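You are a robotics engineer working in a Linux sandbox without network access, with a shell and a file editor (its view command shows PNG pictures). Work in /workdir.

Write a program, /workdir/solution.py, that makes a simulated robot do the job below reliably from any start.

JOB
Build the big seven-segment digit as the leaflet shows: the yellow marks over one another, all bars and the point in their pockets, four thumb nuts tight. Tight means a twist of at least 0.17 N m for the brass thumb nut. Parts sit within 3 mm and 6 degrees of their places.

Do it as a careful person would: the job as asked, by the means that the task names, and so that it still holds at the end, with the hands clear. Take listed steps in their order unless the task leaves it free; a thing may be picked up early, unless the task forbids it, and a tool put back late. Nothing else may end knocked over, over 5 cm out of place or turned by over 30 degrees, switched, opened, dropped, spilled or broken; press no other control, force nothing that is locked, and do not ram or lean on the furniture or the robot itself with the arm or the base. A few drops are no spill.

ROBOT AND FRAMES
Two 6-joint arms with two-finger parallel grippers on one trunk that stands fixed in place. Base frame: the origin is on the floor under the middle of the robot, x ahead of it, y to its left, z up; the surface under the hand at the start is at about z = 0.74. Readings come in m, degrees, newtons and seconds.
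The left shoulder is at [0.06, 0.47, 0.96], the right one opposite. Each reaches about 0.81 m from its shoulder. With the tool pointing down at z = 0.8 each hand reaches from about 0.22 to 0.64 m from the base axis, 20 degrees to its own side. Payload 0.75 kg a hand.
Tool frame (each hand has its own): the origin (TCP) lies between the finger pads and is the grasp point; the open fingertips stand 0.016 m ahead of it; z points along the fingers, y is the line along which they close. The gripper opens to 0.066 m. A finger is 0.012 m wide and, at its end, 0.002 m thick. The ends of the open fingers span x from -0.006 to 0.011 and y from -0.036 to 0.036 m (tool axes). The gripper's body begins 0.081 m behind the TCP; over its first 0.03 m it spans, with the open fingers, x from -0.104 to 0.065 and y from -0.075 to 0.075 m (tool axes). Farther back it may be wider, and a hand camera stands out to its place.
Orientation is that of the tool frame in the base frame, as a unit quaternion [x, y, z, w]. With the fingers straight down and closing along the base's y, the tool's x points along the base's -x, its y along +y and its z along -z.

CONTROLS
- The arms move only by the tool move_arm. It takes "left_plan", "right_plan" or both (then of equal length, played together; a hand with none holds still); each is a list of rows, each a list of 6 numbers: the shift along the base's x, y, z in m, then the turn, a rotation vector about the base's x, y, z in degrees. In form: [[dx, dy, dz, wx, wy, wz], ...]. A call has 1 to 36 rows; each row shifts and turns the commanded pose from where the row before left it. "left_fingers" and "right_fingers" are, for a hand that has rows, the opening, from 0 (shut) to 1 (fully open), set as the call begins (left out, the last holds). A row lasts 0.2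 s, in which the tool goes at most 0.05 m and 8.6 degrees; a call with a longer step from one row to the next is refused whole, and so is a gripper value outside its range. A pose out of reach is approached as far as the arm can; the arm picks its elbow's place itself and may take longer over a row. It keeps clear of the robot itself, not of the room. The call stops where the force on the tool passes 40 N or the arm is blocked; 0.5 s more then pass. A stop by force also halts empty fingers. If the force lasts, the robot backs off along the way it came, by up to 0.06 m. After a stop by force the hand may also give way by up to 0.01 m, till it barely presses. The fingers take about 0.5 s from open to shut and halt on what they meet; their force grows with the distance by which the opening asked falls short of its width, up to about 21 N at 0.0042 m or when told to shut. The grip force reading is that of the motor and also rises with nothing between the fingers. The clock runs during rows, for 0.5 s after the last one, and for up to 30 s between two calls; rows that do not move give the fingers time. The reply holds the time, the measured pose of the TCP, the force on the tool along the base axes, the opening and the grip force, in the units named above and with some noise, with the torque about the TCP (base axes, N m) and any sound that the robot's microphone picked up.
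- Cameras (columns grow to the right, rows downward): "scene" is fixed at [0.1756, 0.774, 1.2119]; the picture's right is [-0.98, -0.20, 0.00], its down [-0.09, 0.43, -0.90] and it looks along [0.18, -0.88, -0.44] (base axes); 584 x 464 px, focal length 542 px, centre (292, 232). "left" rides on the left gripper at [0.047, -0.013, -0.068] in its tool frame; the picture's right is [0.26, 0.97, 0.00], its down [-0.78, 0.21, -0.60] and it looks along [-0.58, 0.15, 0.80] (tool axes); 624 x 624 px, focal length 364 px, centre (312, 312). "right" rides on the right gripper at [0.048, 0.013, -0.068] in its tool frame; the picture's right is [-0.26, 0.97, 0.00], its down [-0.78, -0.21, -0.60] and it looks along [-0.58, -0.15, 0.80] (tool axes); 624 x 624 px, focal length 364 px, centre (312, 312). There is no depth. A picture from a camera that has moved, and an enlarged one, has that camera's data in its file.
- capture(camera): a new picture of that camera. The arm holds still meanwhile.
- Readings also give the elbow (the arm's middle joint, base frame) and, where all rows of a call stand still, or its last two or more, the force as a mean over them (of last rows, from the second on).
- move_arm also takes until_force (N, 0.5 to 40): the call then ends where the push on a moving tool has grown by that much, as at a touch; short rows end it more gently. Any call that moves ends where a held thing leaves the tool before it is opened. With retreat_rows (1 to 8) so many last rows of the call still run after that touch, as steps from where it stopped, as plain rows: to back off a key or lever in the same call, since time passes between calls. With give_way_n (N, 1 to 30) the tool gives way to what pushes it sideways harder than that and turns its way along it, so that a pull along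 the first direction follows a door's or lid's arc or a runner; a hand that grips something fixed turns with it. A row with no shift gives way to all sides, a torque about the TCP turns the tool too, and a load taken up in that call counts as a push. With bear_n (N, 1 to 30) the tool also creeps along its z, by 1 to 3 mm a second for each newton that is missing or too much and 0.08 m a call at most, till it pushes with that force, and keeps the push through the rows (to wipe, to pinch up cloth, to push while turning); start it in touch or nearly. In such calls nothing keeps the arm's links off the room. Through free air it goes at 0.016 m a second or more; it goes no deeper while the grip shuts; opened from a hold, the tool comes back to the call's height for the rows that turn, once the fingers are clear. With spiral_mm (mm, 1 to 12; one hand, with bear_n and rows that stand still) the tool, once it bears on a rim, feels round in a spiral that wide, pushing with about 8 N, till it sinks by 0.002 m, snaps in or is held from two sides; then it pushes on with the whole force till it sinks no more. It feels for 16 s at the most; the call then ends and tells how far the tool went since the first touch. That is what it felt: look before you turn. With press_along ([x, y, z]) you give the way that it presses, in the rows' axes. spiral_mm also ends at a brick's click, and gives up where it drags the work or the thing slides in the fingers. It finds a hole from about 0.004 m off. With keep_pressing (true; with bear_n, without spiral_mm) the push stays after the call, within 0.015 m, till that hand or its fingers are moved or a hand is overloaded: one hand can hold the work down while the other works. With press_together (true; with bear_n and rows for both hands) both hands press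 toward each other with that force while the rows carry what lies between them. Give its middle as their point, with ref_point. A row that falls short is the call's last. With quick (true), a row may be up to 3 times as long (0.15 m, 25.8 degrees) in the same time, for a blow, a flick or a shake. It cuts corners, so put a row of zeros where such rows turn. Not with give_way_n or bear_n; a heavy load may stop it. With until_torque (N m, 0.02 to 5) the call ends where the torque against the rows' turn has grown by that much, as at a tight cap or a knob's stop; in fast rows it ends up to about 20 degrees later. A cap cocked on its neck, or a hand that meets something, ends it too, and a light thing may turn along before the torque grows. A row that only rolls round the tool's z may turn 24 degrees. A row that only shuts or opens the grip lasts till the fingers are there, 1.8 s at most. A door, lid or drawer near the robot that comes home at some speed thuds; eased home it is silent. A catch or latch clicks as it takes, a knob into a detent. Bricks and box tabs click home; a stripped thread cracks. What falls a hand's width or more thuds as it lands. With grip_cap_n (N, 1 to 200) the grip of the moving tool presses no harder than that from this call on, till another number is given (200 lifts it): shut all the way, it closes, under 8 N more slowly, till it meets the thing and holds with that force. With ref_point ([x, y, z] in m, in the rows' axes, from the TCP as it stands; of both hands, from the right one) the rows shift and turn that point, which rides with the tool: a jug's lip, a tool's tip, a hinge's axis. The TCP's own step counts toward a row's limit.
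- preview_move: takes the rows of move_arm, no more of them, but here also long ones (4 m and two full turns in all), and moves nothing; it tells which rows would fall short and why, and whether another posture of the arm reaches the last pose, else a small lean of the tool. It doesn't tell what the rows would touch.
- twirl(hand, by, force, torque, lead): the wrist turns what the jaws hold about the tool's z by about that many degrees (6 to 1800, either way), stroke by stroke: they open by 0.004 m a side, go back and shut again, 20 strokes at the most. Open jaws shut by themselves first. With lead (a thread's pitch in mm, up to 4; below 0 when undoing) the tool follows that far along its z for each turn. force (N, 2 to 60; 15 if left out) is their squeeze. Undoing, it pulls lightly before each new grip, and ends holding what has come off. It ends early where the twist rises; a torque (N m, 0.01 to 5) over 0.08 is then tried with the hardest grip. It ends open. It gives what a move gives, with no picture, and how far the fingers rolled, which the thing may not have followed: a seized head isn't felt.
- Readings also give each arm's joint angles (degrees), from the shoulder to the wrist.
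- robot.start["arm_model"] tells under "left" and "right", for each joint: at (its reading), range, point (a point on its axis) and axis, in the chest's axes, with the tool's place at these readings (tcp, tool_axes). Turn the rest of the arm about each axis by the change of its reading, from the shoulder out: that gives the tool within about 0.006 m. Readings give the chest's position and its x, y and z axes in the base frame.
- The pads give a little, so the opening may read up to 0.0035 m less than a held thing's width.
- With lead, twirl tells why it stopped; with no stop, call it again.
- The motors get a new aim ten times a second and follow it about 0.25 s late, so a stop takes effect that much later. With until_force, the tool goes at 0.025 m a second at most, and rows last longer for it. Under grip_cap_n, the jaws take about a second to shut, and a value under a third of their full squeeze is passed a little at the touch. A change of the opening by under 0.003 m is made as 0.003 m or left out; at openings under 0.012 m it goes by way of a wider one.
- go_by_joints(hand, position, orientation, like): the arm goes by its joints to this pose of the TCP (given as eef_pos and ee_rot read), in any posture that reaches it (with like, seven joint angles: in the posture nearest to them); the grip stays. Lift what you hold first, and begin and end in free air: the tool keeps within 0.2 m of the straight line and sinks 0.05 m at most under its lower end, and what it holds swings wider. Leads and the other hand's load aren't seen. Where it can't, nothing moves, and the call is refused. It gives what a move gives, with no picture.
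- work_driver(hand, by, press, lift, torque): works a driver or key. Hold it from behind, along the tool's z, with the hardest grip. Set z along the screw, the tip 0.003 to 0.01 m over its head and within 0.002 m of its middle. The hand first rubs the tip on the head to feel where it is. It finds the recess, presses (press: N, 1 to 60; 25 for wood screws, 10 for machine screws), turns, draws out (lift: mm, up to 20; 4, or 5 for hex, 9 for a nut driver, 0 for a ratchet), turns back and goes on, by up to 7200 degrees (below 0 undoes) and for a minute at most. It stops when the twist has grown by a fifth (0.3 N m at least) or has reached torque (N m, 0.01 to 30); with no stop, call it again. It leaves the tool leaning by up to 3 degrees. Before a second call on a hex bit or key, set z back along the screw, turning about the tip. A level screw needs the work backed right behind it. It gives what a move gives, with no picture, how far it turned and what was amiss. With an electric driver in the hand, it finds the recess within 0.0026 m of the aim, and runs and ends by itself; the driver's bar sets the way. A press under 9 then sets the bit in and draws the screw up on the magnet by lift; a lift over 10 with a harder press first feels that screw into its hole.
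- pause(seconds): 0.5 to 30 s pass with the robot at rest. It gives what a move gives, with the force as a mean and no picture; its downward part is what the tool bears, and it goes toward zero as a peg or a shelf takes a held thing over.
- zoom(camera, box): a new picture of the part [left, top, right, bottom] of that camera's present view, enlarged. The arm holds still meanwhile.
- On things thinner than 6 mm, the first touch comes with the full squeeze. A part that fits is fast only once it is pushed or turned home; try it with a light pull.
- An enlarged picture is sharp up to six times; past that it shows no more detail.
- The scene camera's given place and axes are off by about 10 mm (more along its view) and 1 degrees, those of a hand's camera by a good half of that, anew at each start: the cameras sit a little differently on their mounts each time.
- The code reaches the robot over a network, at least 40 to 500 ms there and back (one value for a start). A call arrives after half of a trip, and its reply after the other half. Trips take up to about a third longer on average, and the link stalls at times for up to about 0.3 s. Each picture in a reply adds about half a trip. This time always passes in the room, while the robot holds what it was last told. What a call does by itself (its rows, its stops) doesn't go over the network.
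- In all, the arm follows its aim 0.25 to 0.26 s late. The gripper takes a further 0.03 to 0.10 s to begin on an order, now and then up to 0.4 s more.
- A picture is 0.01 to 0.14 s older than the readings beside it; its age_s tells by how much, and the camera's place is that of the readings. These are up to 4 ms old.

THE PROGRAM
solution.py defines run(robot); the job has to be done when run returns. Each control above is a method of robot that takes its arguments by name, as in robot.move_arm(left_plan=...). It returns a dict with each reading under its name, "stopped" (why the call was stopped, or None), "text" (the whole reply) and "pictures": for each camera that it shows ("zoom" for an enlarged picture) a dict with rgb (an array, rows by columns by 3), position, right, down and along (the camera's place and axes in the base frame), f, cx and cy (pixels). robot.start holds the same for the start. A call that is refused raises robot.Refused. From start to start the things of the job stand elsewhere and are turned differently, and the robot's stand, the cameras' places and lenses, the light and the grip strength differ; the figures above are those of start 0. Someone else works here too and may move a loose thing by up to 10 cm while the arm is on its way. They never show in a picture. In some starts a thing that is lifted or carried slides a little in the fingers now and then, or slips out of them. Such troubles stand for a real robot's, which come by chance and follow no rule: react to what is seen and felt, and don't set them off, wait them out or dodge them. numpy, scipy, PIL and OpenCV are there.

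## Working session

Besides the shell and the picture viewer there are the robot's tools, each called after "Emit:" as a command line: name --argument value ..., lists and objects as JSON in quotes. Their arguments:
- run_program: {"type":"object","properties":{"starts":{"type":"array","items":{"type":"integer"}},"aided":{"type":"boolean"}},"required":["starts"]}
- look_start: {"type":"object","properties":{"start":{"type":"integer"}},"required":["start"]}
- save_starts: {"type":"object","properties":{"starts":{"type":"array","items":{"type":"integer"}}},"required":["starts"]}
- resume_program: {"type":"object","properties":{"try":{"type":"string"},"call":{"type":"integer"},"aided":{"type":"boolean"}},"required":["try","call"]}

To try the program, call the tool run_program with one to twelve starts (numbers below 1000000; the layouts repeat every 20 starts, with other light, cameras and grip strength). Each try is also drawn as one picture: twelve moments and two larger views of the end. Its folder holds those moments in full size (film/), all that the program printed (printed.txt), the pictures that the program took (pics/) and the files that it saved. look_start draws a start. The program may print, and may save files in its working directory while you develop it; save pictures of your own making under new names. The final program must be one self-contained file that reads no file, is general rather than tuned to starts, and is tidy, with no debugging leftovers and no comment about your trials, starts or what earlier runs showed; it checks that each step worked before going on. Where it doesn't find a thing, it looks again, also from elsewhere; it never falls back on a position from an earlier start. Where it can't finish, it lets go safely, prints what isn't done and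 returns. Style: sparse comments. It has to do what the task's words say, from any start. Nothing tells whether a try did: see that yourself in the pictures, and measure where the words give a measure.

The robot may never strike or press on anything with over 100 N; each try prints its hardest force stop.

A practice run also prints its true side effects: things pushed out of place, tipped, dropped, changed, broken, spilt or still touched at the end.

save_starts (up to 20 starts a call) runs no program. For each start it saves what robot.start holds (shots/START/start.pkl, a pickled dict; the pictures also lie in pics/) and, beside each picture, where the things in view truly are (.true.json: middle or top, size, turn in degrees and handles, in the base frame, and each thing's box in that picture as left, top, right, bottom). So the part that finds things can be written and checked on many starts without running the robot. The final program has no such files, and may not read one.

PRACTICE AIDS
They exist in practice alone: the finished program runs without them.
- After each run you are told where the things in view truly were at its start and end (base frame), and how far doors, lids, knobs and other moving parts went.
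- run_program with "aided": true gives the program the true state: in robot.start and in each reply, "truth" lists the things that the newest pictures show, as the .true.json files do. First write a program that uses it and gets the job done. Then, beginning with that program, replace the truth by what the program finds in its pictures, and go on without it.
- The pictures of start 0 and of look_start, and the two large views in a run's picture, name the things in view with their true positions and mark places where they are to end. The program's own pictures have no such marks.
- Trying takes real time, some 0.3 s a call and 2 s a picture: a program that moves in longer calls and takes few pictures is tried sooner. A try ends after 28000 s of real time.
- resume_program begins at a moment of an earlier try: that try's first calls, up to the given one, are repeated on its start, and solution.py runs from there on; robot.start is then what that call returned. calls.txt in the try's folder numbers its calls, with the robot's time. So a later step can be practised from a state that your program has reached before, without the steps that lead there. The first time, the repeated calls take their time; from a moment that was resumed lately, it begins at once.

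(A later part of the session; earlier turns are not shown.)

```bash
cd /workdir && cat src/a_base.py src/b_arm.py src/c_shapes.py
```

```text
"""Builds the big seven-segment digit with two soft arms, guided by the hand cameras."""
import contextlib
import functools
import itertools
import math

import cv2
import numpy as np
from scipy.spatial import ConvexHull
from scipy.spatial.transform import Rotation

MM = 0.001
EX, EY, EZ = np.eye(3)


def unit(v):
    v = np.asarray(v, float)
    return v / np.maximum(np.linalg.norm(v, axis=-1, keepdims=True), 1e-12)


def norm(v):
    return float(np.linalg.norm(v))


def rot(vector):
    return cv2.Rodrigues(np.asarray(vector, float))[0]


def turn(axis, degrees):
    return rot(unit(axis) * np.radians(degrees))


def spin(axis, radians):
    """Rotations about the x, y or z axis (0, 1, 2) for a whole array of angles."""
    first, second = (axis + 1) % 3, (axis + 2) % 3
    result = np.zeros(np.shape(radians) + (3, 3))
    result[..., axis, axis] = 1
    result[..., first, first] = result[..., second, second] = np.cos(radians)
    result[..., second, first], result[..., first, second] = np.sin(radians), -np.sin(radians)
    return result


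def rotvec(matrix):
    return Rotation.from_matrix(matrix[:3, :3]).as_rotvec()


def frame(position=(0, 0, 0), rotation=None):
    pose = np.eye(4)
    pose[:3, 3] = position
    if rotation is not None:
        pose[:3, :3] = rotation
    return pose


def inv(pose):
    return frame(-pose[:3, :3].T @ pose[:3, 3], pose[:3, :3].T)


def apply(pose, points):
    return np.asarray(points, float) @ pose[:3, :3].T + pose[:3, 3]


def moved(poses, shift):
    return frame(shift) @ poses


def nudged(pose, step):
    """The pose shifted by step[:3] and turned about its own origin by step[3:], in the outer axes."""
    return frame(pose[:3, 3] + step[:3], rot(step[3:]) @ pose[:3, :3])


def gap(goal, pose):
    return np.r_[goal[:3, 3] - pose[:3, 3], rotvec(goal[:3, :3] @ pose[:3, :3].T)]


def angle(a, b):
    return float(np.degrees(np.arccos(np.clip(unit(a) @ unit(b), -1, 1))))


def yaw_of(pose):
    return float(np.degrees(np.arctan2(pose[1, 0], pose[0, 0])))


def wrap(degrees, period=360):
    return (degrees + period / 2) % period - period / 2


def tilt_of(pose):
    return angle(pose[:3, 2], EZ)


def aligning(a, b):
    """The smallest rotation that takes direction a to direction b."""
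    axis = np.cross(a, b)
    return turn(axis, angle(a, b)) if norm(axis) > 1e-9 else np.eye(3)


def E6(e): return str((e * np.repeat([1e3, 57.3], 3)).round(1).tolist()).replace(', ', ' ')  #dbg
class Trouble(Exception):
    """A step did not work out; the work is looked at again before going on."""


DOWN = np.diag([-1.0, 1.0, -1.0])
LINKS = np.array([[0, 0, 0], [0.05955, 0, 0.3], [0, 0, 0.3], [0, 0, 0], [0, 0, 0], [0, 0, 0.1998]])
LOWEST = np.radians([-170, -100, 26, -170, 15, -170])
HIGHEST = np.radians([170, 66, 170, 170, 122, 170])
PLAY = np.radians([0.27, 0.64, 0.36, 0, 0, 0.42])
FLICK = np.radians([0, 0, 0, 0, 0, 1.3])
SOFTNESS = np.radians([0, 0.15, 0.135, 0.7, 0.35, 0])
WEIGHTS = np.array([7.8, 8.8, 7.8])
FULL_OPENING = 0.066


def pointing(yaw, pitch=0.0, roll=0.0):
    """A tool orientation; a positive pitch leans the fingertips toward the camera's side."""
    return turn(EZ, yaw) @ DOWN @ turn(EY, pitch) @ turn(EX, roll)


def read_pose(reply, side):
    return frame(reply[side + '_eef_pos'], Rotation.from_quat(reply[side + '_ee_rot']).as_matrix())


def camera_pose(picture):
    left, _, right = np.linalg.svd(np.array([picture['right'], picture['down'], picture['along']]).T)
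    return frame(picture['position'], left @ right)


def steps(start, end, pace=1.0):
    """Joint positions on the way to the end, close enough to be rows."""
    swing = np.abs(end - start)
    count = math.ceil(max(swing.sum() / 0.14, swing[:3].sum() / 0.06, 1e-6) / pace)
    return list(np.linspace(start, end, count + 1)[1:])


class Arm:
    """One arm. Poses are true ones: the joints' readings plus their calibrated offsets."""

    def __init__(self, robot, side):
        self.robot, self.side = robot, side
        self.sign = 1 if side == 'left' else -1
        self.shoulder = np.array(robot.start['chest position']).round(3) + [0.06, 0.47 * self.sign, 0]
        self.axes = np.array([-self.sign * EZ, EY, EY, -self.sign * EZ, EY, -self.sign * EZ])
        self.offset, self.shift, self.bias = np.zeros(6), np.zeros(3), np.zeros(6)
        self.synced, self.shut = False, False
        self.take(robot.start)
        self.command = self.q - self.sag(self.q)
        self.aim = self.forward(self.command)
        self.nominal_mount = inv(self.forward(self.q)) @ camera_pose(robot.start['pictures'][side])
        self.mount = self.nominal_mount

    def chain(self, q):
        point, rotation, points, axes = self.shoulder, np.eye(3), [], []
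        for axis, link, amount in zip(self.axes, LINKS, q):
            points.append(point)
            axes.append(rotation @ axis)
            rotation = rotation @ rot(axis * amount)
            point = point + rotation @ link
        return frame(point, rotation), np.array(points), np.array(axes)

    def forward(self, q):
        return self.chain(q)[0]

    def jacobian(self, q, at=np.zeros(3)):
        pose, points, axes = self.chain(q)
        return np.c_[np.cross(axes, apply(pose, at) - points), axes].T

    def solve(self, poses):
        """The joint readings that put the tool at each pose; not numbers where it is out of reach."""
        x, y, z = np.moveaxis(poses[..., :3, 3] - LINKS[5, 2] * poses[..., :3, 2] - self.shoulder - self.shift, -1, 0)
        upper, fore, skew = norm(LINKS[1]), LINKS[2, 2], math.atan2(LINKS[1, 0], LINKS[1, 2])
        cosine = np.clip((x * x + y * y + z * z - upper ** 2 - fore ** 2) / (2 * upper * fore), -1, 1)
        bend, heading = np.arccos(cosine), np.arctan2(y, x)
        lean = np.arctan2(np.hypot(x, y), z) - np.arctan2(fore * np.sin(bend), upper + fore * cosine)
        wrist = np.swapaxes(spin(2, heading) @ spin(1, lean + bend), -1, -2) @ poses[..., :3, :3]
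        q = np.stack([-self.sign * heading, lean - skew, bend + skew,
                      -self.sign * np.arctan2(wrist[..., 1, 2], wrist[..., 0, 2]),
                      np.arccos(np.clip(wrist[..., 2, 2], -1, 1)),
                      -self.sign * np.arctan2(wrist[..., 2, 1], -wrist[..., 2, 0])], -1) - self.offset
        return np.where(((q > LOWEST) & (q < HIGHEST)).all(-1, keepdims=True), q, np.nan)

    def pose_at(self, q):
        return moved(self.forward(q + self.offset), self.shift)

    @property
    def pose(self):
        return self.pose_at(self.q)

    def refined(self, q, measured, spread):
        """The joints near q that best explain a measured tool pose."""
        weights = np.r_[np.full(3, 1e4), np.full(3, 1 / spread)]
        system = np.r_[self.jacobian(q) * weights[:, None], np.eye(6) * 2e3]
        wanted = np.r_[gap(measured, self.forward(q)) * weights, np.zeros(6)]
        return q + np.linalg.lstsq(system, wanted, rcond=None)[0]

    def take(self, reply):
        rounded = np.radians(np.delete(reply[self.side + '_joint angles'], 2))
        self.q = self.refined(rounded, read_pose(reply, self.side), 7e-4)
        self.width = reply[self.side + '_gripper_width']
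        self.squeeze = reply[self.side + '_grasp_force']
        self.force = np.array(reply[self.side + '_force'])
        self.torque = np.array(reply[self.side + '_torque'])

    def sag(self, q):
        """How far each joint hangs from its command."""
        pose, points, axes = self.chain(q)
        centres = [(points[1] + points[2]) / 2, (points[2] + points[4]) / 2, apply(pose, -0.11 * EZ)]
        torques = [sum(weight * np.cross(EZ, centre - points[joint]) @ axes[joint]
                       for weight, centre, last in zip(WEIGHTS, centres, (1, 3, 5)) if joint <= last) for joint in range(6)]
        return SOFTNESS * torques + self.bias

    def synchronise(self):
        """Sets the commanded pose outright, so that it is known exactly."""
        pose = self.forward(self.command)
        try:
            self.take(self.robot.go_by_joints(
                hand=self.side, position=pose[:3, 3].tolist(), orientation=Rotation.from_matrix(pose[:3, :3]).as_quat().tolist(),
                like=np.insert(np.degrees(self.command), 2, 0).tolist()))
            self.aim, self.synced = pose, True
        except self.robot.Refused:
            pass

    def row_to(self, pose):
        """The next row, in the robot's own resolution, so that rounding does not add up."""
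        step = gap(pose, self.aim)
        row = np.r_[step[:3].round(4), np.degrees(step[3:]).round(2)]
        self.aim = nudged(self.aim, np.r_[row[:3], np.radians(row[3:])])
        return row

    def send(self, commands, **options):
        """Plays joint commands as rows."""
        for first in range(0, len(commands), 36):
            plan = np.array([self.row_to(self.forward(q)) for q in commands[first:first + 36]])
            try:
                reply = self.robot.move_arm(**{self.side + '_plan': plan.tolist()}, **options)
                self.take(reply)
                self.command, stopped = commands[first + len(plan) - 1], reply['stopped']
            except self.robot.Refused as refusal:
                stopped = refusal
            note(side=self.side, q=self.q, c=self.command, sag=self.sag(self.q))  #dbg
            if stopped or np.abs(self.q - self.command).max() > np.radians(9):
                self.command, self.synced = self.q - self.sag(self.q), False
                self.aim = self.forward(self.command)
                raise Trouble(f'the {self.side} arm stopped ({stopped or "it fell short"})')

    def resting_command(self):
        return np.where(PLAY > 0, self.q - self.sag(self.q), self.command)

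    def grip_option(self, opening):
        self.shut = opening == 0
        return {self.side + '_fingers': float(min(opening / FULL_OPENING, 1))}

    def through(self, waypoints, pace=1.0, play=(PLAY, PLAY), opening=None):
        """Goes through these joint positions, with the sag and the joints' play (backward, forward) taken up."""
        if not np.isfinite(waypoints).all():
            raise Trouble('the ' + self.side + ' arm cannot reach that far')
        commands = [self.command] + [self.resting_command()] * 3 * (opening is not None)
        for before, q in zip([self.q, *waypoints], waypoints):
            way = np.clip((q - before) / np.radians(0.1), -1, 1)
            commands += steps(commands[-1], q - self.sag(q) + way * np.where(way < 0, *play), pace)
        self.send(commands[1:] + commands[-1:], **({} if opening is None else self.grip_option(opening)))

    def nudge(self, error, at, levers, push=0.0, care=1.0, touching=False):
        """One step that takes the tool's point `at` through this error.

        Joints that stick land only roughly, so they are held in the middle of their play unless they are needed.
        Small turns are only followed along with a larger one, hence the flick of the last joint.
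        """
        weights = np.r_[1, 1, 0.6, levers]
        jacobian = self.jacobian(self.q + self.offset, at) * weights[:, None]
        scatter = (care * np.radians([0.1, 0.05, 0.13, 0, 0, 0]) * np.linalg.norm(jacobian, axis=0)) ** 2
        best = None
        for turning, shoulder, elbow in itertools.product((0, 1), repeat=3):
            free = np.array([turning, shoulder or push > 0, elbow, 1, 1, 1])
            change = np.linalg.lstsq(np.r_[jacobian * free, np.eye(6) * 0.01], np.r_[error * weights, np.zeros(6)], rcond=None)[0]
            cost = norm(jacobian @ change - error * weights) ** 2 + scatter @ free
            if best is None or cost < best[0]:
                best = cost, change, np.r_[(np.sign(change) * free)[:5], 1]
        _, change, way = best
        if push > 0:
            change[1], way[1] = max(change[1], 0) + push / np.hypot(*(self.pose[:2, 3] - self.shoulder[:2])), 1
        command = self.q + change - self.sag(self.q) + PLAY * way
        self.send(steps(self.command, command - FLICK) + [command])
        if not touching:
            self.bias[3:5] += 0.25 * (self.q - self.command - self.sag(self.q))[3:5]

    def fingers(self, opening):
        """Sets the opening with the arm at rest, and waits till the fingers are there or grip."""
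        rest = self.resting_command()
        for _ in range(4):
            self.send([rest] * 2, **self.grip_option(opening))
            if abs(self.width - min(opening, FULL_OPENING)) < 0.004 or (self.shut and self.squeeze > 12):
                return


GOLD, RED, GREEN, PALE, DARK, ANY = range(6)


def box(x0, x1, y0, y1):
    return np.array([(x0, y0), (x1, y0), (x1, y1), (x0, y1)], float)


def oblong(x, y, length, width):
    return box(x - length / 2, x + length / 2, y - width / 2, y + width / 2)


def circle(x, y, radius, sides=32):
    turns = (np.arange(sides) + 0.5) * 2 * np.pi / sides
    return np.c_[x + radius * np.cos(turns), y + radius * np.sin(turns)]


def raised(outline, z):
    return np.c_[outline, np.full(len(outline), z)] * MM


def hull_planes(points):
    planes = ConvexHull(points).equations
    return planes[np.unique(planes.round(6), axis=0, return_index=True)[1]]


def moved_planes(pose, planes):
    normals = planes[:, :3] @ pose[:3, :3].T
    return np.c_[normals, planes[:, 3] - normals @ pose[:3, 3]]


class Shape:
    """A thing's model, given in millimetres: edges to look for, and convex solids that take up room."""

    def __init__(self, name, paint, step):
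        self.name, self.paint, self.step = name, paint, step * MM
        self.solids, self.hulls, self.rows = [], [], []

    def edge(self, start, end, faces, inward, paint, kind):
        count = max(1, round(norm(end - start) / self.step))
        for share in (np.arange(count) + 0.5) / count:
            self.rows.append(np.r_[start + (end - start) * share, unit(end - start), *faces, inward, paint, kind])

    def sides(self, outline, z):
        ring = raised(outline, z)
        return [(a, b, unit(np.cross(b - a, EZ))) for a, b in zip(ring, np.roll(ring, -1, 0))]

    def solid(self, points):
        self.hulls.append(points)
        self.solids.append(hull_planes(points))

    def prism(self, outline, low, high, paint=None, rims=(True, True), creases=False):
        """An upright block. Its edges count on the thing's outline, and the top rim everywhere."""
        paint = self.paint if paint is None else paint
        self.solid(np.r_[raised(outline, low), raised(outline, high)])
        for z, face, wanted in zip((low, high), (-EZ, EZ), rims):
            for a, b, out in self.sides(outline, z) if wanted else ():
                self.edge(a, b, (face, out), -face - out, paint, creases)
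        sides = self.sides(outline, low)
        for (a, _, out), (_, _, before) in zip(sides, sides[-1:] + sides):
            self.edge(a, a + EZ * (high - low) * MM, (before, out), -before - out, paint, 0)

    def patch(self, outline, z, paint, face=EZ):
        """A painted area on a face, or with paint ANY the rim of a hole."""
        for a, b, out in self.sides(outline, z):
            self.edge(a, b, (face, face), -out, paint, 2)

    def finish(self, face=()):
        table = np.array(self.rows)
        self.points, self.tangents, self.face_a, self.face_b, self.inward = np.split(table[:, :15], 5, axis=1)
        self.paints, self.kinds = table[:, 15:].T.astype(int)
        self.corners = np.concatenate(self.hulls)
        self.mark = self.points[self.paints == GOLD].mean(0) if GOLD in self.paints else None
        self.middle = (self.corners.min(0) + self.corners.max(0)) / 2
        self.height = self.corners[:, 2].max()
        self.radius = np.linalg.norm(self.corners - self.middle, axis=1).max()
        cloud = np.concatenate([self.points, *face])
        self.cloud = cloud[np.unique((cloud / self.step / 1.3).round(), axis=0, return_index=True)[1]]
        self.top = self.hulls[0][:, 2].max()
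        return self


STUDS = np.array([(x, y, 0) for x in (92, -92) for y in (48, -48)]) * MM
CROSS_BARS = [(56, 0), (0, 0), (-56, 0)]
UPRIGHT_BARS = [(28, 28), (28, -28), (-28, 28), (-28, -28)]
POINT_PLACE = (-56, -48)
CHIP_X = -34


def plate_face(z, windows=False):
    grid = np.array(list(itertools.product(range(-100, 101, 8), range(-56, 57, 8))))
    return [raised(grid[~(windows & (np.abs(np.abs(grid) - (28, 0)) < 18).all(1))], z)]


def segments(length, width):
    return ([oblong(x, y, width, length) for x, y in CROSS_BARS]
            + [oblong(x, y, length, width) for x, y in UPRIGHT_BARS])


def base_shape():
    shape = Shape('base', PALE, 4)
    shape.prism(oblong(0, 0, 215.2, 123), 2, 11.4, creases=True)
    shape.patch(box(-107, -87.9, -35.1, 35.1), 12.5, GOLD)
    for x, y, _ in STUDS / MM:
        shape.prism(circle(x, y, 2.9, 16), 12, 68, ANY, rims=(False, False))
    return shape.finish(plate_face(12))


def board_shape():
    shape = Shape('lamp board', GREEN, 4)
    shape.prism(oblong(0, 0, 211.8, 123.8), 1, 2.4)
    shape.prism(oblong(CHIP_X, 0, 14, 26), 2.4, 15, DARK)
    shape.patch(box(-103.2, -90.8, -30.2, 30.2), 2.8, GOLD)
    for outline in segments(38.5, 7.1):
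        shape.patch(outline, 2.8, ANY)
    for x, y, _ in STUDS / MM:
        shape.patch(circle(x, y, 3.6, 8), 2.4, ANY)
    return shape.finish(plate_face(2.4))


def reflector_shape():
    shape = Shape('reflector', DARK, 4)
    shape.prism(oblong(0, 0, 211.8, 123.9), 0.5, 10)
    shape.patch(box(-103.2, -90.8, -30.2, 30.2), 10.4, GOLD)
    for outline in segments(38.7, 12.7) + [oblong(x, 0, 34, 34) for x in (-28, 28)]:
        shape.patch(outline, 10, ANY)
    shape.patch(circle(*POINT_PLACE, 5.4, 12), 10, ANY)
    for x, y, _ in STUDS / MM:
        shape.prism(circle(x, y, 9, 16), 10, 20.1, rims=(False, True))
        shape.patch(circle(x, y, 3.5, 8), 20.1, ANY)
    return shape.finish(plate_face(10, windows=True))


def spacer_shape():
    shape = Shape('spacer', PALE, 1.5)
    shape.prism(circle(0, 0, 7.5), 0, 20, creases=True)
    shape.patch(circle(0, 0, 3.35, 20), 20, ANY)
    shape.patch(circle(0, 0, 3.35, 20), 0, ANY, -EZ)
    return shape.finish()


def nut_shape():
    shape = Shape('nut', GOLD, 1.5)
    shape.prism(circle(0, 0, 12.5, 12), 5, 15, creases=True)
    shape.prism(circle(0, 0, 6.5, 20), 0, 5, rims=(True, False))
    shape.patch(circle(0, 0, 3.3, 28), 15, ANY)
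    shape.patch(circle(0, 0, 3.3, 28), 0, ANY, -EZ)
    return shape.finish()


def bar_shape():
    shape = Shape('bar', RED, 2)
    head = np.array([(-26, 0), (-19, -7), (19, -7), (26, 0), (19, 7), (-19, 7)]) * (0.993, 0.98)
    shape.prism(head, 10, 21.8, creases=True)
    shape.prism(oblong(0, 0, 38, 12), 1, 10, rims=(True, False), creases=True)
    return shape.finish()


def point_shape():
    shape = Shape('point', RED, 1.5)
    shape.prism(circle(0, 0, 7), 10, 21.8, creases=True)
    shape.prism(circle(0, 0, 5), 1, 10, rims=(True, False), creases=True)
    return shape.finish()


BASE, BOARD, REFLECTOR = base_shape(), board_shape(), reflector_shape()
SPACER, NUT, BAR, POINT = spacer_shape(), nut_shape(), bar_shape(), point_shape()
PLATES = (BASE, BOARD, REFLECTOR)
```

```bash
cd /workdir && cat src/d_outline.py src/e_world.py src/f_vision.py src/g_plates.py
```

```text
def block(x0, x1, y0, y1, z0, z1):
    return np.r_[raised(box(x0, x1, y0, y1), z0), raised(box(x0, x1, y0, y1), z1)]


BLADE = [(-3.5, 0, 16), (7.5, 0, 16), (-3.5, 2, 16), (7.5, 2, 16), (19, 5, -36), (19, 24, -36),
         (-27, 6, -48), (-27, 27, -48), (-27, 7, -60), (-27, 28, -60), (19, 7, -60), (19, 28, -60)]
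KNUCKLE = [(x, y, z) for x, z in ((17, -33), (28, -43), (28, -54), (20, -81), (-20, -81), (-20, -33)) for y in (6, 28)]
HOUSING = [block(-22, 22, -75, 75, -107, -81), block(22, 65, -30, 30, -97, -70),
           block(-104, 30, -25, 25, -142, -98), block(-40, 40, -45, 45, -240, -107)]
FINGERTIP = np.array([2, 0, 16]) * MM


def finger_hulls(opening):
    return [(np.array(part) * MM + EY * opening / 2) * (1, side, 1) for part in (BLADE, KNUCKLE) for side in (1, -1)]


@functools.lru_cache(None)
def finger_solids(opening):
    return [hull_planes(hull) for hull in finger_hulls(opening)]


class Outline:
    """The room that a hand and its load take up, in the tool's frame, with a margin around each piece."""

    def __init__(self, opening, load=()):
        hulls = [*finger_hulls(opening), *HOUSING, *load]
        margins = np.array([0, 0, 3, 3] + [5] * len(HOUSING) + [0] * len(load)) * MM
        solids = [hull_planes(hull) - (0, 0, 0, margin) for hull, margin in zip(hulls, margins)]
        self.planes, self.firsts = np.concatenate(solids), np.cumsum([0] + [len(solid) for solid in solids[:-1]])
        self.corners, self.margins = np.concatenate(hulls), np.repeat(margins, [len(hull) for hull in hulls])

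    def distance(self, points):
        return np.maximum.reduceat(points @ self.planes[:, :3].T + self.planes[:, 3], self.firsts, axis=1).min()


TABLE, TRAY = 0.740, 0.749
TRAY_HALF = np.array([135, 380]) * MM
TRAY_RIM = np.array([a + (b - a) * share for a, b in itertools.pairwise(raised(box(-135, 135, -380, 380), 0)[[0, 1, 2, 3, 0]])
                     for share in np.linspace(0, 1, 120)])
RAILS = raised(np.array([(x, y) for x in (-74, -67, 67, 74) for y in range(110, 201, 5)]), 8)
DECK_X, DECK_Z = 0.192, 0.834
DECK_EDGE = np.linspace((DECK_X, -0.6, DECK_Z), (DECK_X, 0.6, DECK_Z), 120)
PLATE_HALF = np.array([107, 62]) * MM


class Thing:
    def __init__(self, shape, pose):
        self.shape, self.pose, self.seat = shape, pose, None
        self.turned, self.enough, self.tight = 0, np.inf, False

    @property
    def middle(self):
        return apply(self.pose, self.shape.middle)

    @property
    def solids(self):
        return [moved_planes(self.pose, planes) for planes in self.shape.solids]


class World:
    """Where the things lie, as last seen. A thing with a seat is built in, and moves with the base."""

    def __init__(self):
        self.things, self.failures = [], []

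    def all(self, *shapes):
        return [thing for thing in self.things if thing.shape in shapes]

    def loose(self, *shapes):
        return [thing for thing in self.all(*shapes) if thing.seat is None]

    @property
    def base(self):
        return self.all(BASE)[0].pose

    @property
    def topmost(self):
        """The last plate that was built in."""
        return max((plate for plate in self.all(*PLATES) if plate.seat is not None), key=lambda plate: plate.seat[2, 3])

    def forget(self, *things):
        self.things = [thing for thing in self.things if thing not in things]

    def failures_near(self, point, radius):
        return sum(norm((spot - point)[:2]) < radius for spot in self.failures)

    def put_base(self, pose):
        for thing in self.things:
            if thing.seat is not None:
                thing.pose = pose @ thing.seat

    def floor(self, points, plates=True):
        """The height of the table, tray or plate under these points."""
        local = apply(inv(self.base), points)
        level = np.where((np.abs(local[..., :2]) < TRAY_HALF).all(-1), TRAY, TABLE)
        for plate in self.all(*PLATES) if plates else ():
            local = apply(inv(plate.pose), points)
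            top = points[..., 2] - (local[..., 2] - plate.shape.top) / max(plate.pose[2, 2], 0.5)
            level = np.where((np.abs(local[..., :2]) < PLATE_HALF).all(-1), np.maximum(level, top), level)
        return level

    def solids(self, *but):
        return [solid for thing in self.things if thing not in but for solid in thing.solids]

    def cloud(self, *but):
        return np.concatenate([apply(thing.pose, thing.shape.cloud) for thing in self.things if thing not in but])

    def gauge(self, outline, *but):
        """A function that tells how much room a hand has at a pose: to things, table, leaflet and the robot's deck."""
        cloud, to_base = np.r_[apply(self.base, np.r_[TRAY_RIM, RAILS]), DECK_EDGE, self.cloud(*but)], inv(self.base)

        def room(pose):
            corners = apply(pose, outline.corners)
            x, y, z = apply(to_base, corners).T
            leaflet = np.max([0.137 + 0.37 * z - 0.93 * x, np.abs(y - 0.09) - 0.26, z - 0.28], axis=0)
            neighbours = np.maximum(0.49 - y, z - 0.07)
            deck = np.maximum(corners[:, 0] - DECK_X, corners[:, 2] - DECK_Z) - 0.005
            free = np.min([leaflet, neighbours, deck, corners[:, 2] - self.floor(corners, False)], axis=0) - outline.margins
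            near = cloud[((cloud > corners.min(0) - 0.03) & (cloud < corners.max(0) + 0.03)).all(1)]
            return min(free.min(), outline.distance(apply(inv(pose), near)) if len(near) else 0.03)
        return room


def ramp(value, start, end):
    return np.clip((value - start) / (end - start), 0, 1)


def tint(rgb):
    """How much red there is over green, and how much green over blue."""
    logs = np.log(rgb + np.float32(8))
    return logs[..., 0] - logs[..., 1], logs[..., 1] - logs[..., 2]


def likeness(rgb, paint):
    """How much colours look like a paint rather than like the wooden tray, from 0 to 1."""
    (warm, dry), light = tint(rgb), rgb.mean(-1)
    if paint == GOLD:
        golden = np.maximum(ramp(dry - 1.6 * warm, 0.17, 0.37), ramp(dry, 0.68, 0.92))
        glare = ramp(rgb[..., :2].min(-1), 240, 250)
        return np.maximum(glare, golden * ramp(warm, -0.2, -0.05) * ramp(warm - 0.25 * dry, 0.5, 0.35))
    if paint == RED:
        return ramp(warm - 0.55 * dry, 0.08, 0.35)
    if paint == GREEN:
        return ramp(warm, 0, -0.2)
    if paint == PALE:
        return ramp(np.hypot(1.5 * (warm - 0.03), dry - 0.06), 0.36, 0.2) * ramp(light, 55, 85)
    if paint == DARK:
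        return ramp(np.hypot(warm, dry - 0.05), 0.45, 0.25) * ramp(light, 130, 90)
    return np.ones_like(light)


def hidden(eye, points, solids, margin=0.0):
    """Which points lie behind any of these convex solids, seen from the eye."""
    result = np.zeros(len(points), bool)
    rays = points - eye
    reach = 1 - 0.6 * MM / np.linalg.norm(rays, axis=1)
    for planes in solids:
        slope = rays @ planes[:, :3].T
        share = (margin - planes[:, :3] @ eye - planes[:, 3]) / np.where(slope == 0, 1e-12, slope)
        enter = np.where(slope < 0, share, 0).max(1)
        leave = np.where(slope >= 0, share, 1).min(1)
        result |= (enter < leave) & (enter < reach)
    return result


class Picture:
    """A hand camera's picture with the camera's true pose and whatever stands in front of the scene."""

    def __init__(self, data, gains, pose, blockers):
        self.rgb = np.where(data['rgb'] > 250, 255, np.clip((data['rgb'] + 8.0) * gains - 8, 0, 255)).astype(np.float32)
        self.size = np.array(self.rgb.shape[1::-1])
        self.focal, self.centre = data['f'], np.array([data['cx'], data['cy']]) - 0.5
        self.pose, self.blockers = pose, list(blockers)

    @property
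    def eye(self):
        return self.pose[:3, 3]

    def local(self, points):
        return (points - self.eye) @ self.pose[:3, :3]

    def project(self, points):
        local = self.local(points)
        return local[..., :2] / np.maximum(local[..., 2:], 1e-3) * self.focal + self.centre

    def rays(self, pixels):
        flat = (np.asarray(pixels, float) - self.centre) / self.focal
        return np.concatenate([flat, np.ones_like(flat[..., :1])], -1) @ self.pose[:3, :3].T

    def on_level(self, pixels, z):
        """Where the rays through these pixels meet the level z."""
        rays = self.rays(pixels)
        return self.eye + rays * (z - self.eye[2]) / np.minimum(rays[..., 2:], -1e-3)

    def shows(self, points, also=(), margin=0.7 * MM):
        pixels = self.project(points)
        inside = (pixels > 3).all(1) & (pixels < self.size - 4).all(1)
        inside[inside] = ~hidden(self.eye, points[inside], [*self.blockers, *also], margin)
        return inside

    def sample(self, pixels):
        pixels = pixels.astype(np.float32)
        return cv2.remap(self.rgb, pixels[..., 0], pixels[..., 1], cv2.INTER_LINEAR, borderMode=cv2.BORDER_REPLICATE)

    def colours_at(self, points):
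        points = points[self.shows(points)]
        return self.sample(self.project(points)[None])[0] if len(points) else np.zeros((0, 3))

    def finger_colour(self):
        grid = np.mgrid[:self.size[0]:6, :self.size[1]:6].reshape(2, -1).T
        x, y = grid[hidden(self.eye, self.eye + 0.2 * self.rays(grid), self.blockers, -2 * MM)].T
        colours = self.rgb[y, x]
        return colours[colours.mean(1) <= np.percentile(colours.mean(1), 70)].mean(0)


def visible_edges(shape, pose, picture, others=()):
    """The model's edge points that the picture can show, and which of them lie on an outline."""
    eye = apply(inv(pose), picture.eye)
    toward = unit(eye - shape.points)
    a, b = (shape.face_a * toward).sum(1), (shape.face_b * toward).sum(1)
    outline = (a * b < 0) | (shape.kinds == 2)
    chosen = np.flatnonzero(np.where(shape.kinds == 0, outline, np.maximum(a, b) > 0.1))
    chosen = chosen[picture.shows(apply(pose, shape.points[chosen]), others)]
    chosen = chosen[~hidden(eye, shape.points[chosen], shape.solids, -0.15 * MM)]
    return chosen, outline[chosen]


def find_edges(shape, pose, picture, chosen, outline, reach):
    """Looks across each edge for its image: the offsets in pixels, their quality and how the pose moves them."""
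    points = apply(pose, shape.points[chosen])
    pixels, local = picture.project(points), picture.local(points)
    along = unit(picture.project(points + 1e-4 * shape.tangents[chosen] @ pose[:3, :3].T) - pixels)
    across = np.c_[along[:, 1], -along[:, 0]]
    inward = picture.project(points + 1e-4 * shape.inward[chosen] @ pose[:3, :3].T) - pixels
    across *= np.where((inward * across).sum(1) > 0, -1, 1)[:, None]
    scale = picture.focal / local[:, 2]
    width = max(reach * np.median(scale), 1.2)
    stride = max(0.5, width / 8)
    offsets = np.arange(-round(2.5 * width / stride) - 7, round(2.5 * width / stride) + 8) * stride
    line = pixels[:, None] + across[:, None] * offsets[:, None]
    colours = sum(picture.sample(line + along[:, None] * shift) for shift in (-1.5, 0, 1.5)) / 3
    colours = cv2.GaussianBlur(colours, (7, 1), 1.2)
    slope = np.linalg.norm(np.gradient(colours, axis=1), axis=2)
    inner, outer = np.roll(colours, 4, 1), np.roll(colours, -4, 1)
    quality = ramp(np.linalg.norm(inner - outer, axis=2) / (colours.mean(2) + 40), 0.04, 0.25)
    for paint in set(shape.paints[chosen]) - {ANY}:
        rows = shape.paints[chosen] == paint
        within, without = likeness(inner[rows], paint), likeness(outer[rows], paint)
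        match = np.where(outline[rows, None], within * (1 - 0.7 * without), np.maximum(within, without))
        quality[rows] *= 0.08 + 0.92 * ramp(match, 0.05, 0.7)
    quality *= (slope > np.roll(slope, 1, 1)) & (slope >= np.roll(slope, -1, 1))
    quality[:, :4] = quality[:, -4:] = 0
    rows, best = np.arange(len(chosen)), (quality * np.exp(-0.5 * (offsets / width) ** 2)).argmax(1).clip(1, None)
    before, peak, after = (slope[rows, best + k] for k in (-1, 0, 1))
    found = offsets[best] + stride * np.clip((before - after) / np.minimum(2 * (before + after) - 4 * peak, -1e-6), -1, 1)
    push = np.c_[across, -(across * local[:, :2]).sum(1) / local[:, 2]] * scale[:, None] @ picture.pose[:3, :3].T
    noise = np.hypot(0.3, 0.1 * MM * scale)
    jacobian = np.c_[push, np.cross(points - pose[:3, 3], push)]
    return np.c_[found / noise, quality[rows, best], np.maximum(0.35 * width / noise, 1.5), jacobian / noise[:, None]]


class Fit:
    """A model's pose as fitted to pictures; support is the share of its edges that were found there."""

    def __init__(self, shape, pictures, guess, spread, reaches, others=(), axes=np.eye(3), start=None):
        self.shape, self.pose = shape, guess if start is None else start
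        self.support, self.matches, self.knowledge = 0.0, 0.0, np.zeros((6, 6))
        scaled = np.kron(np.eye(2), axes.T) / (np.array(spread) * np.repeat([MM, np.pi / 180], 3))[:, None]
        prior = scaled.T @ scaled
        for reach in reaches:
            seen = [(picture, *visible_edges(shape, self.pose, picture, others)) for picture in pictures]
            found = [find_edges(shape, self.pose, *view, reach * MM) for view in seen if len(view[1]) > 3]
            if not found:
                self.support, self.matches = 0.0, 0.0
                break
            table = np.concatenate(found)
            (offset, quality, tolerance), jacobian = table[:, :3].T, table[:, 3:]
            step, pull = np.zeros(6), prior @ gap(guess, self.pose)
            for _ in range(6):
                weight = quality / (1 + ((offset - jacobian @ step) / tolerance) ** 2)
                weight *= min(1, 25 * len(found) / (weight.sum() + 1e-9)) / (tolerance / 1.5)
                self.knowledge = jacobian.T @ (jacobian * weight[:, None])
                step = np.linalg.solve(self.knowledge + prior, jacobian.T @ (weight * offset) + pull)
            self.pose = nudged(self.pose, step)
            self.matches = (np.sqrt(quality) * (np.abs(offset - jacobian @ step) < 3)).sum()
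            self.support = self.matches / len(table)
        self.doubt = np.sqrt(np.diag(np.linalg.inv(self.knowledge + prior)))


COARSE, FINE = (9, 6, 3, 1.5, 0.7, 0.4), (2.5, 1.2, 0.6, 0.3)


def blobs(picture, paint, least=12):
    """Outlines of the patches of this paint."""
    mask = (likeness(cv2.blur(picture.rgb, (3, 3)), paint) > 0.5).astype(np.uint8)
    mask = cv2.morphologyEx(mask, cv2.MORPH_OPEN, np.ones((3, 3), np.uint8))
    outlines = cv2.findContours(mask, cv2.RETR_EXTERNAL, cv2.CHAIN_APPROX_NONE)[0]
    return [outline[:, 0] for outline in outlines if cv2.contourArea(outline) >= least]


def extent(points):
    """Middle, length, width and heading of the smallest level rectangle around these points."""
    middle, (length, width), heading = cv2.minAreaRect((points[:, :2] / MM).astype(np.float32))
    if length < width:
        length, width, heading = width, length, heading + 90
    return np.r_[np.array(middle) * MM, points[0, 2]], length, width, heading


def plates_in(picture, shapes, levels=(-0.012, 0.012, 0.036, 0.06)):
    """Fits of the plates whose yellow marks show in the picture."""
    face = np.array([(x, y, 0.0) for x in (-78, -70, 70, 85) for y in (-25, 0, 25)]) * MM
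    found = {}
    for outline, level in itertools.product(blobs(picture, GOLD, 150), levels):
        middle, length, width, heading = extent(picture.on_level(outline, TRAY + level))
        if not (45 < length < 95 and 7 < width < 0.55 * length):
            continue
        for shape, side in itertools.product(shapes, (90, -90)):
            rotation = turn(EZ, heading + side)
            guess = frame(middle - rotation @ shape.mark, rotation)
            colours = picture.colours_at(apply(guess, face + EZ * shape.mark[2]))
            if len(colours) < 4 or likeness(colours, shape.paint).mean() < 0.6:
                continue
            fit = Fit(shape, [picture], guess, (20, 20, 20, 6, 6, 6), COARSE)
            if fit.support > 0.6 and fit.matches > max(90, found[shape].matches if shape in found else 0):
                found[shape] = fit
    return found


def cross_matrix(v):
    return np.cross(np.eye(3), v)


class Sighting:
    """A plate's pose relative to a hand camera, at known joint readings."""

    def __init__(self, picture, fit):
        self.q, self.shape, self.seen = picture.q, fit.shape, inv(picture.pose) @ fit.pose
        carried = np.block([[np.eye(3), -cross_matrix(fit.pose[:3, 3] - picture.eye)], [np.zeros((3, 3)), np.eye(3)]])
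        wobble = carried @ np.diag(np.repeat([0.35 * MM, np.radians(0.08)], 3) ** 2) @ carried.T
        self.weights = np.linalg.cholesky(np.linalg.inv(np.linalg.inv(fit.knowledge + np.eye(6) * 100) + wobble)).T


def calibrate(arm, sightings, plates, fixed_base, trusted):
    """Finds the arm's joint offsets and camera mount, and the plates' poses; returns each sighting's misfit."""
    shapes = [shape for shape in plates if any(sighting.shape is shape for sighting in sightings)]
    level = {shape: frame(plates[shape][:3, 3] * (1, 1, 0) + EZ * TRAY, turn(EZ, yaw_of(plates[shape]))) for shape in shapes}
    degree = np.pi / 180
    spread = [np.full(6, 2 * degree), np.repeat([5 * MM, 0.7 * degree], 3), np.array([25 if fixed_base else 0.1] * 2 + [25]) * MM]
    for shape in shapes:
        loose = 1e-4 if fixed_base else 1
        tilt = 0.001 if angle(plates[shape][:3, 2], plates[BASE][:3, 2]) < 1.5 and trusted else 1
        spread.append([loose, loose, 1e-5, 1e-4, 1e-4, loose] if shape is BASE else [1, 1, 1, tilt, tilt, 1])
    spread = np.concatenate(spread)

    def adopt(x):
        x = x * spread
        arm.offset, arm.mount, arm.shift = x[:6], nudged(arm.nominal_mount, x[6:12]), x[12:15]
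        plates.update({shape: nudged(level[shape], step) for shape, step in zip(shapes, x[15:].reshape(-1, 6))})
        return np.array([s.weights @ gap(arm.pose_at(s.q) @ arm.mount @ s.seen, plates[s.shape]) for s in sightings])

    x, trust = np.zeros(len(spread)), np.ones((len(sightings), 1))
    for tolerance in (300, 30, 10, 5, 4, 4):
        misfit = adopt(x)
        slopes = np.array([((adopt(x + step) - misfit) * trust).ravel() * 1e4 for step in np.eye(len(x)) * 1e-4])
        x = x - np.linalg.solve(slopes @ slopes.T + np.eye(len(x)), slopes @ (misfit * trust).ravel() + x)
        trust = (1 + (adopt(x) ** 2).sum(1, keepdims=True) / tolerance ** 2) ** -0.5
    return np.linalg.norm(adopt(x), axis=1)
```

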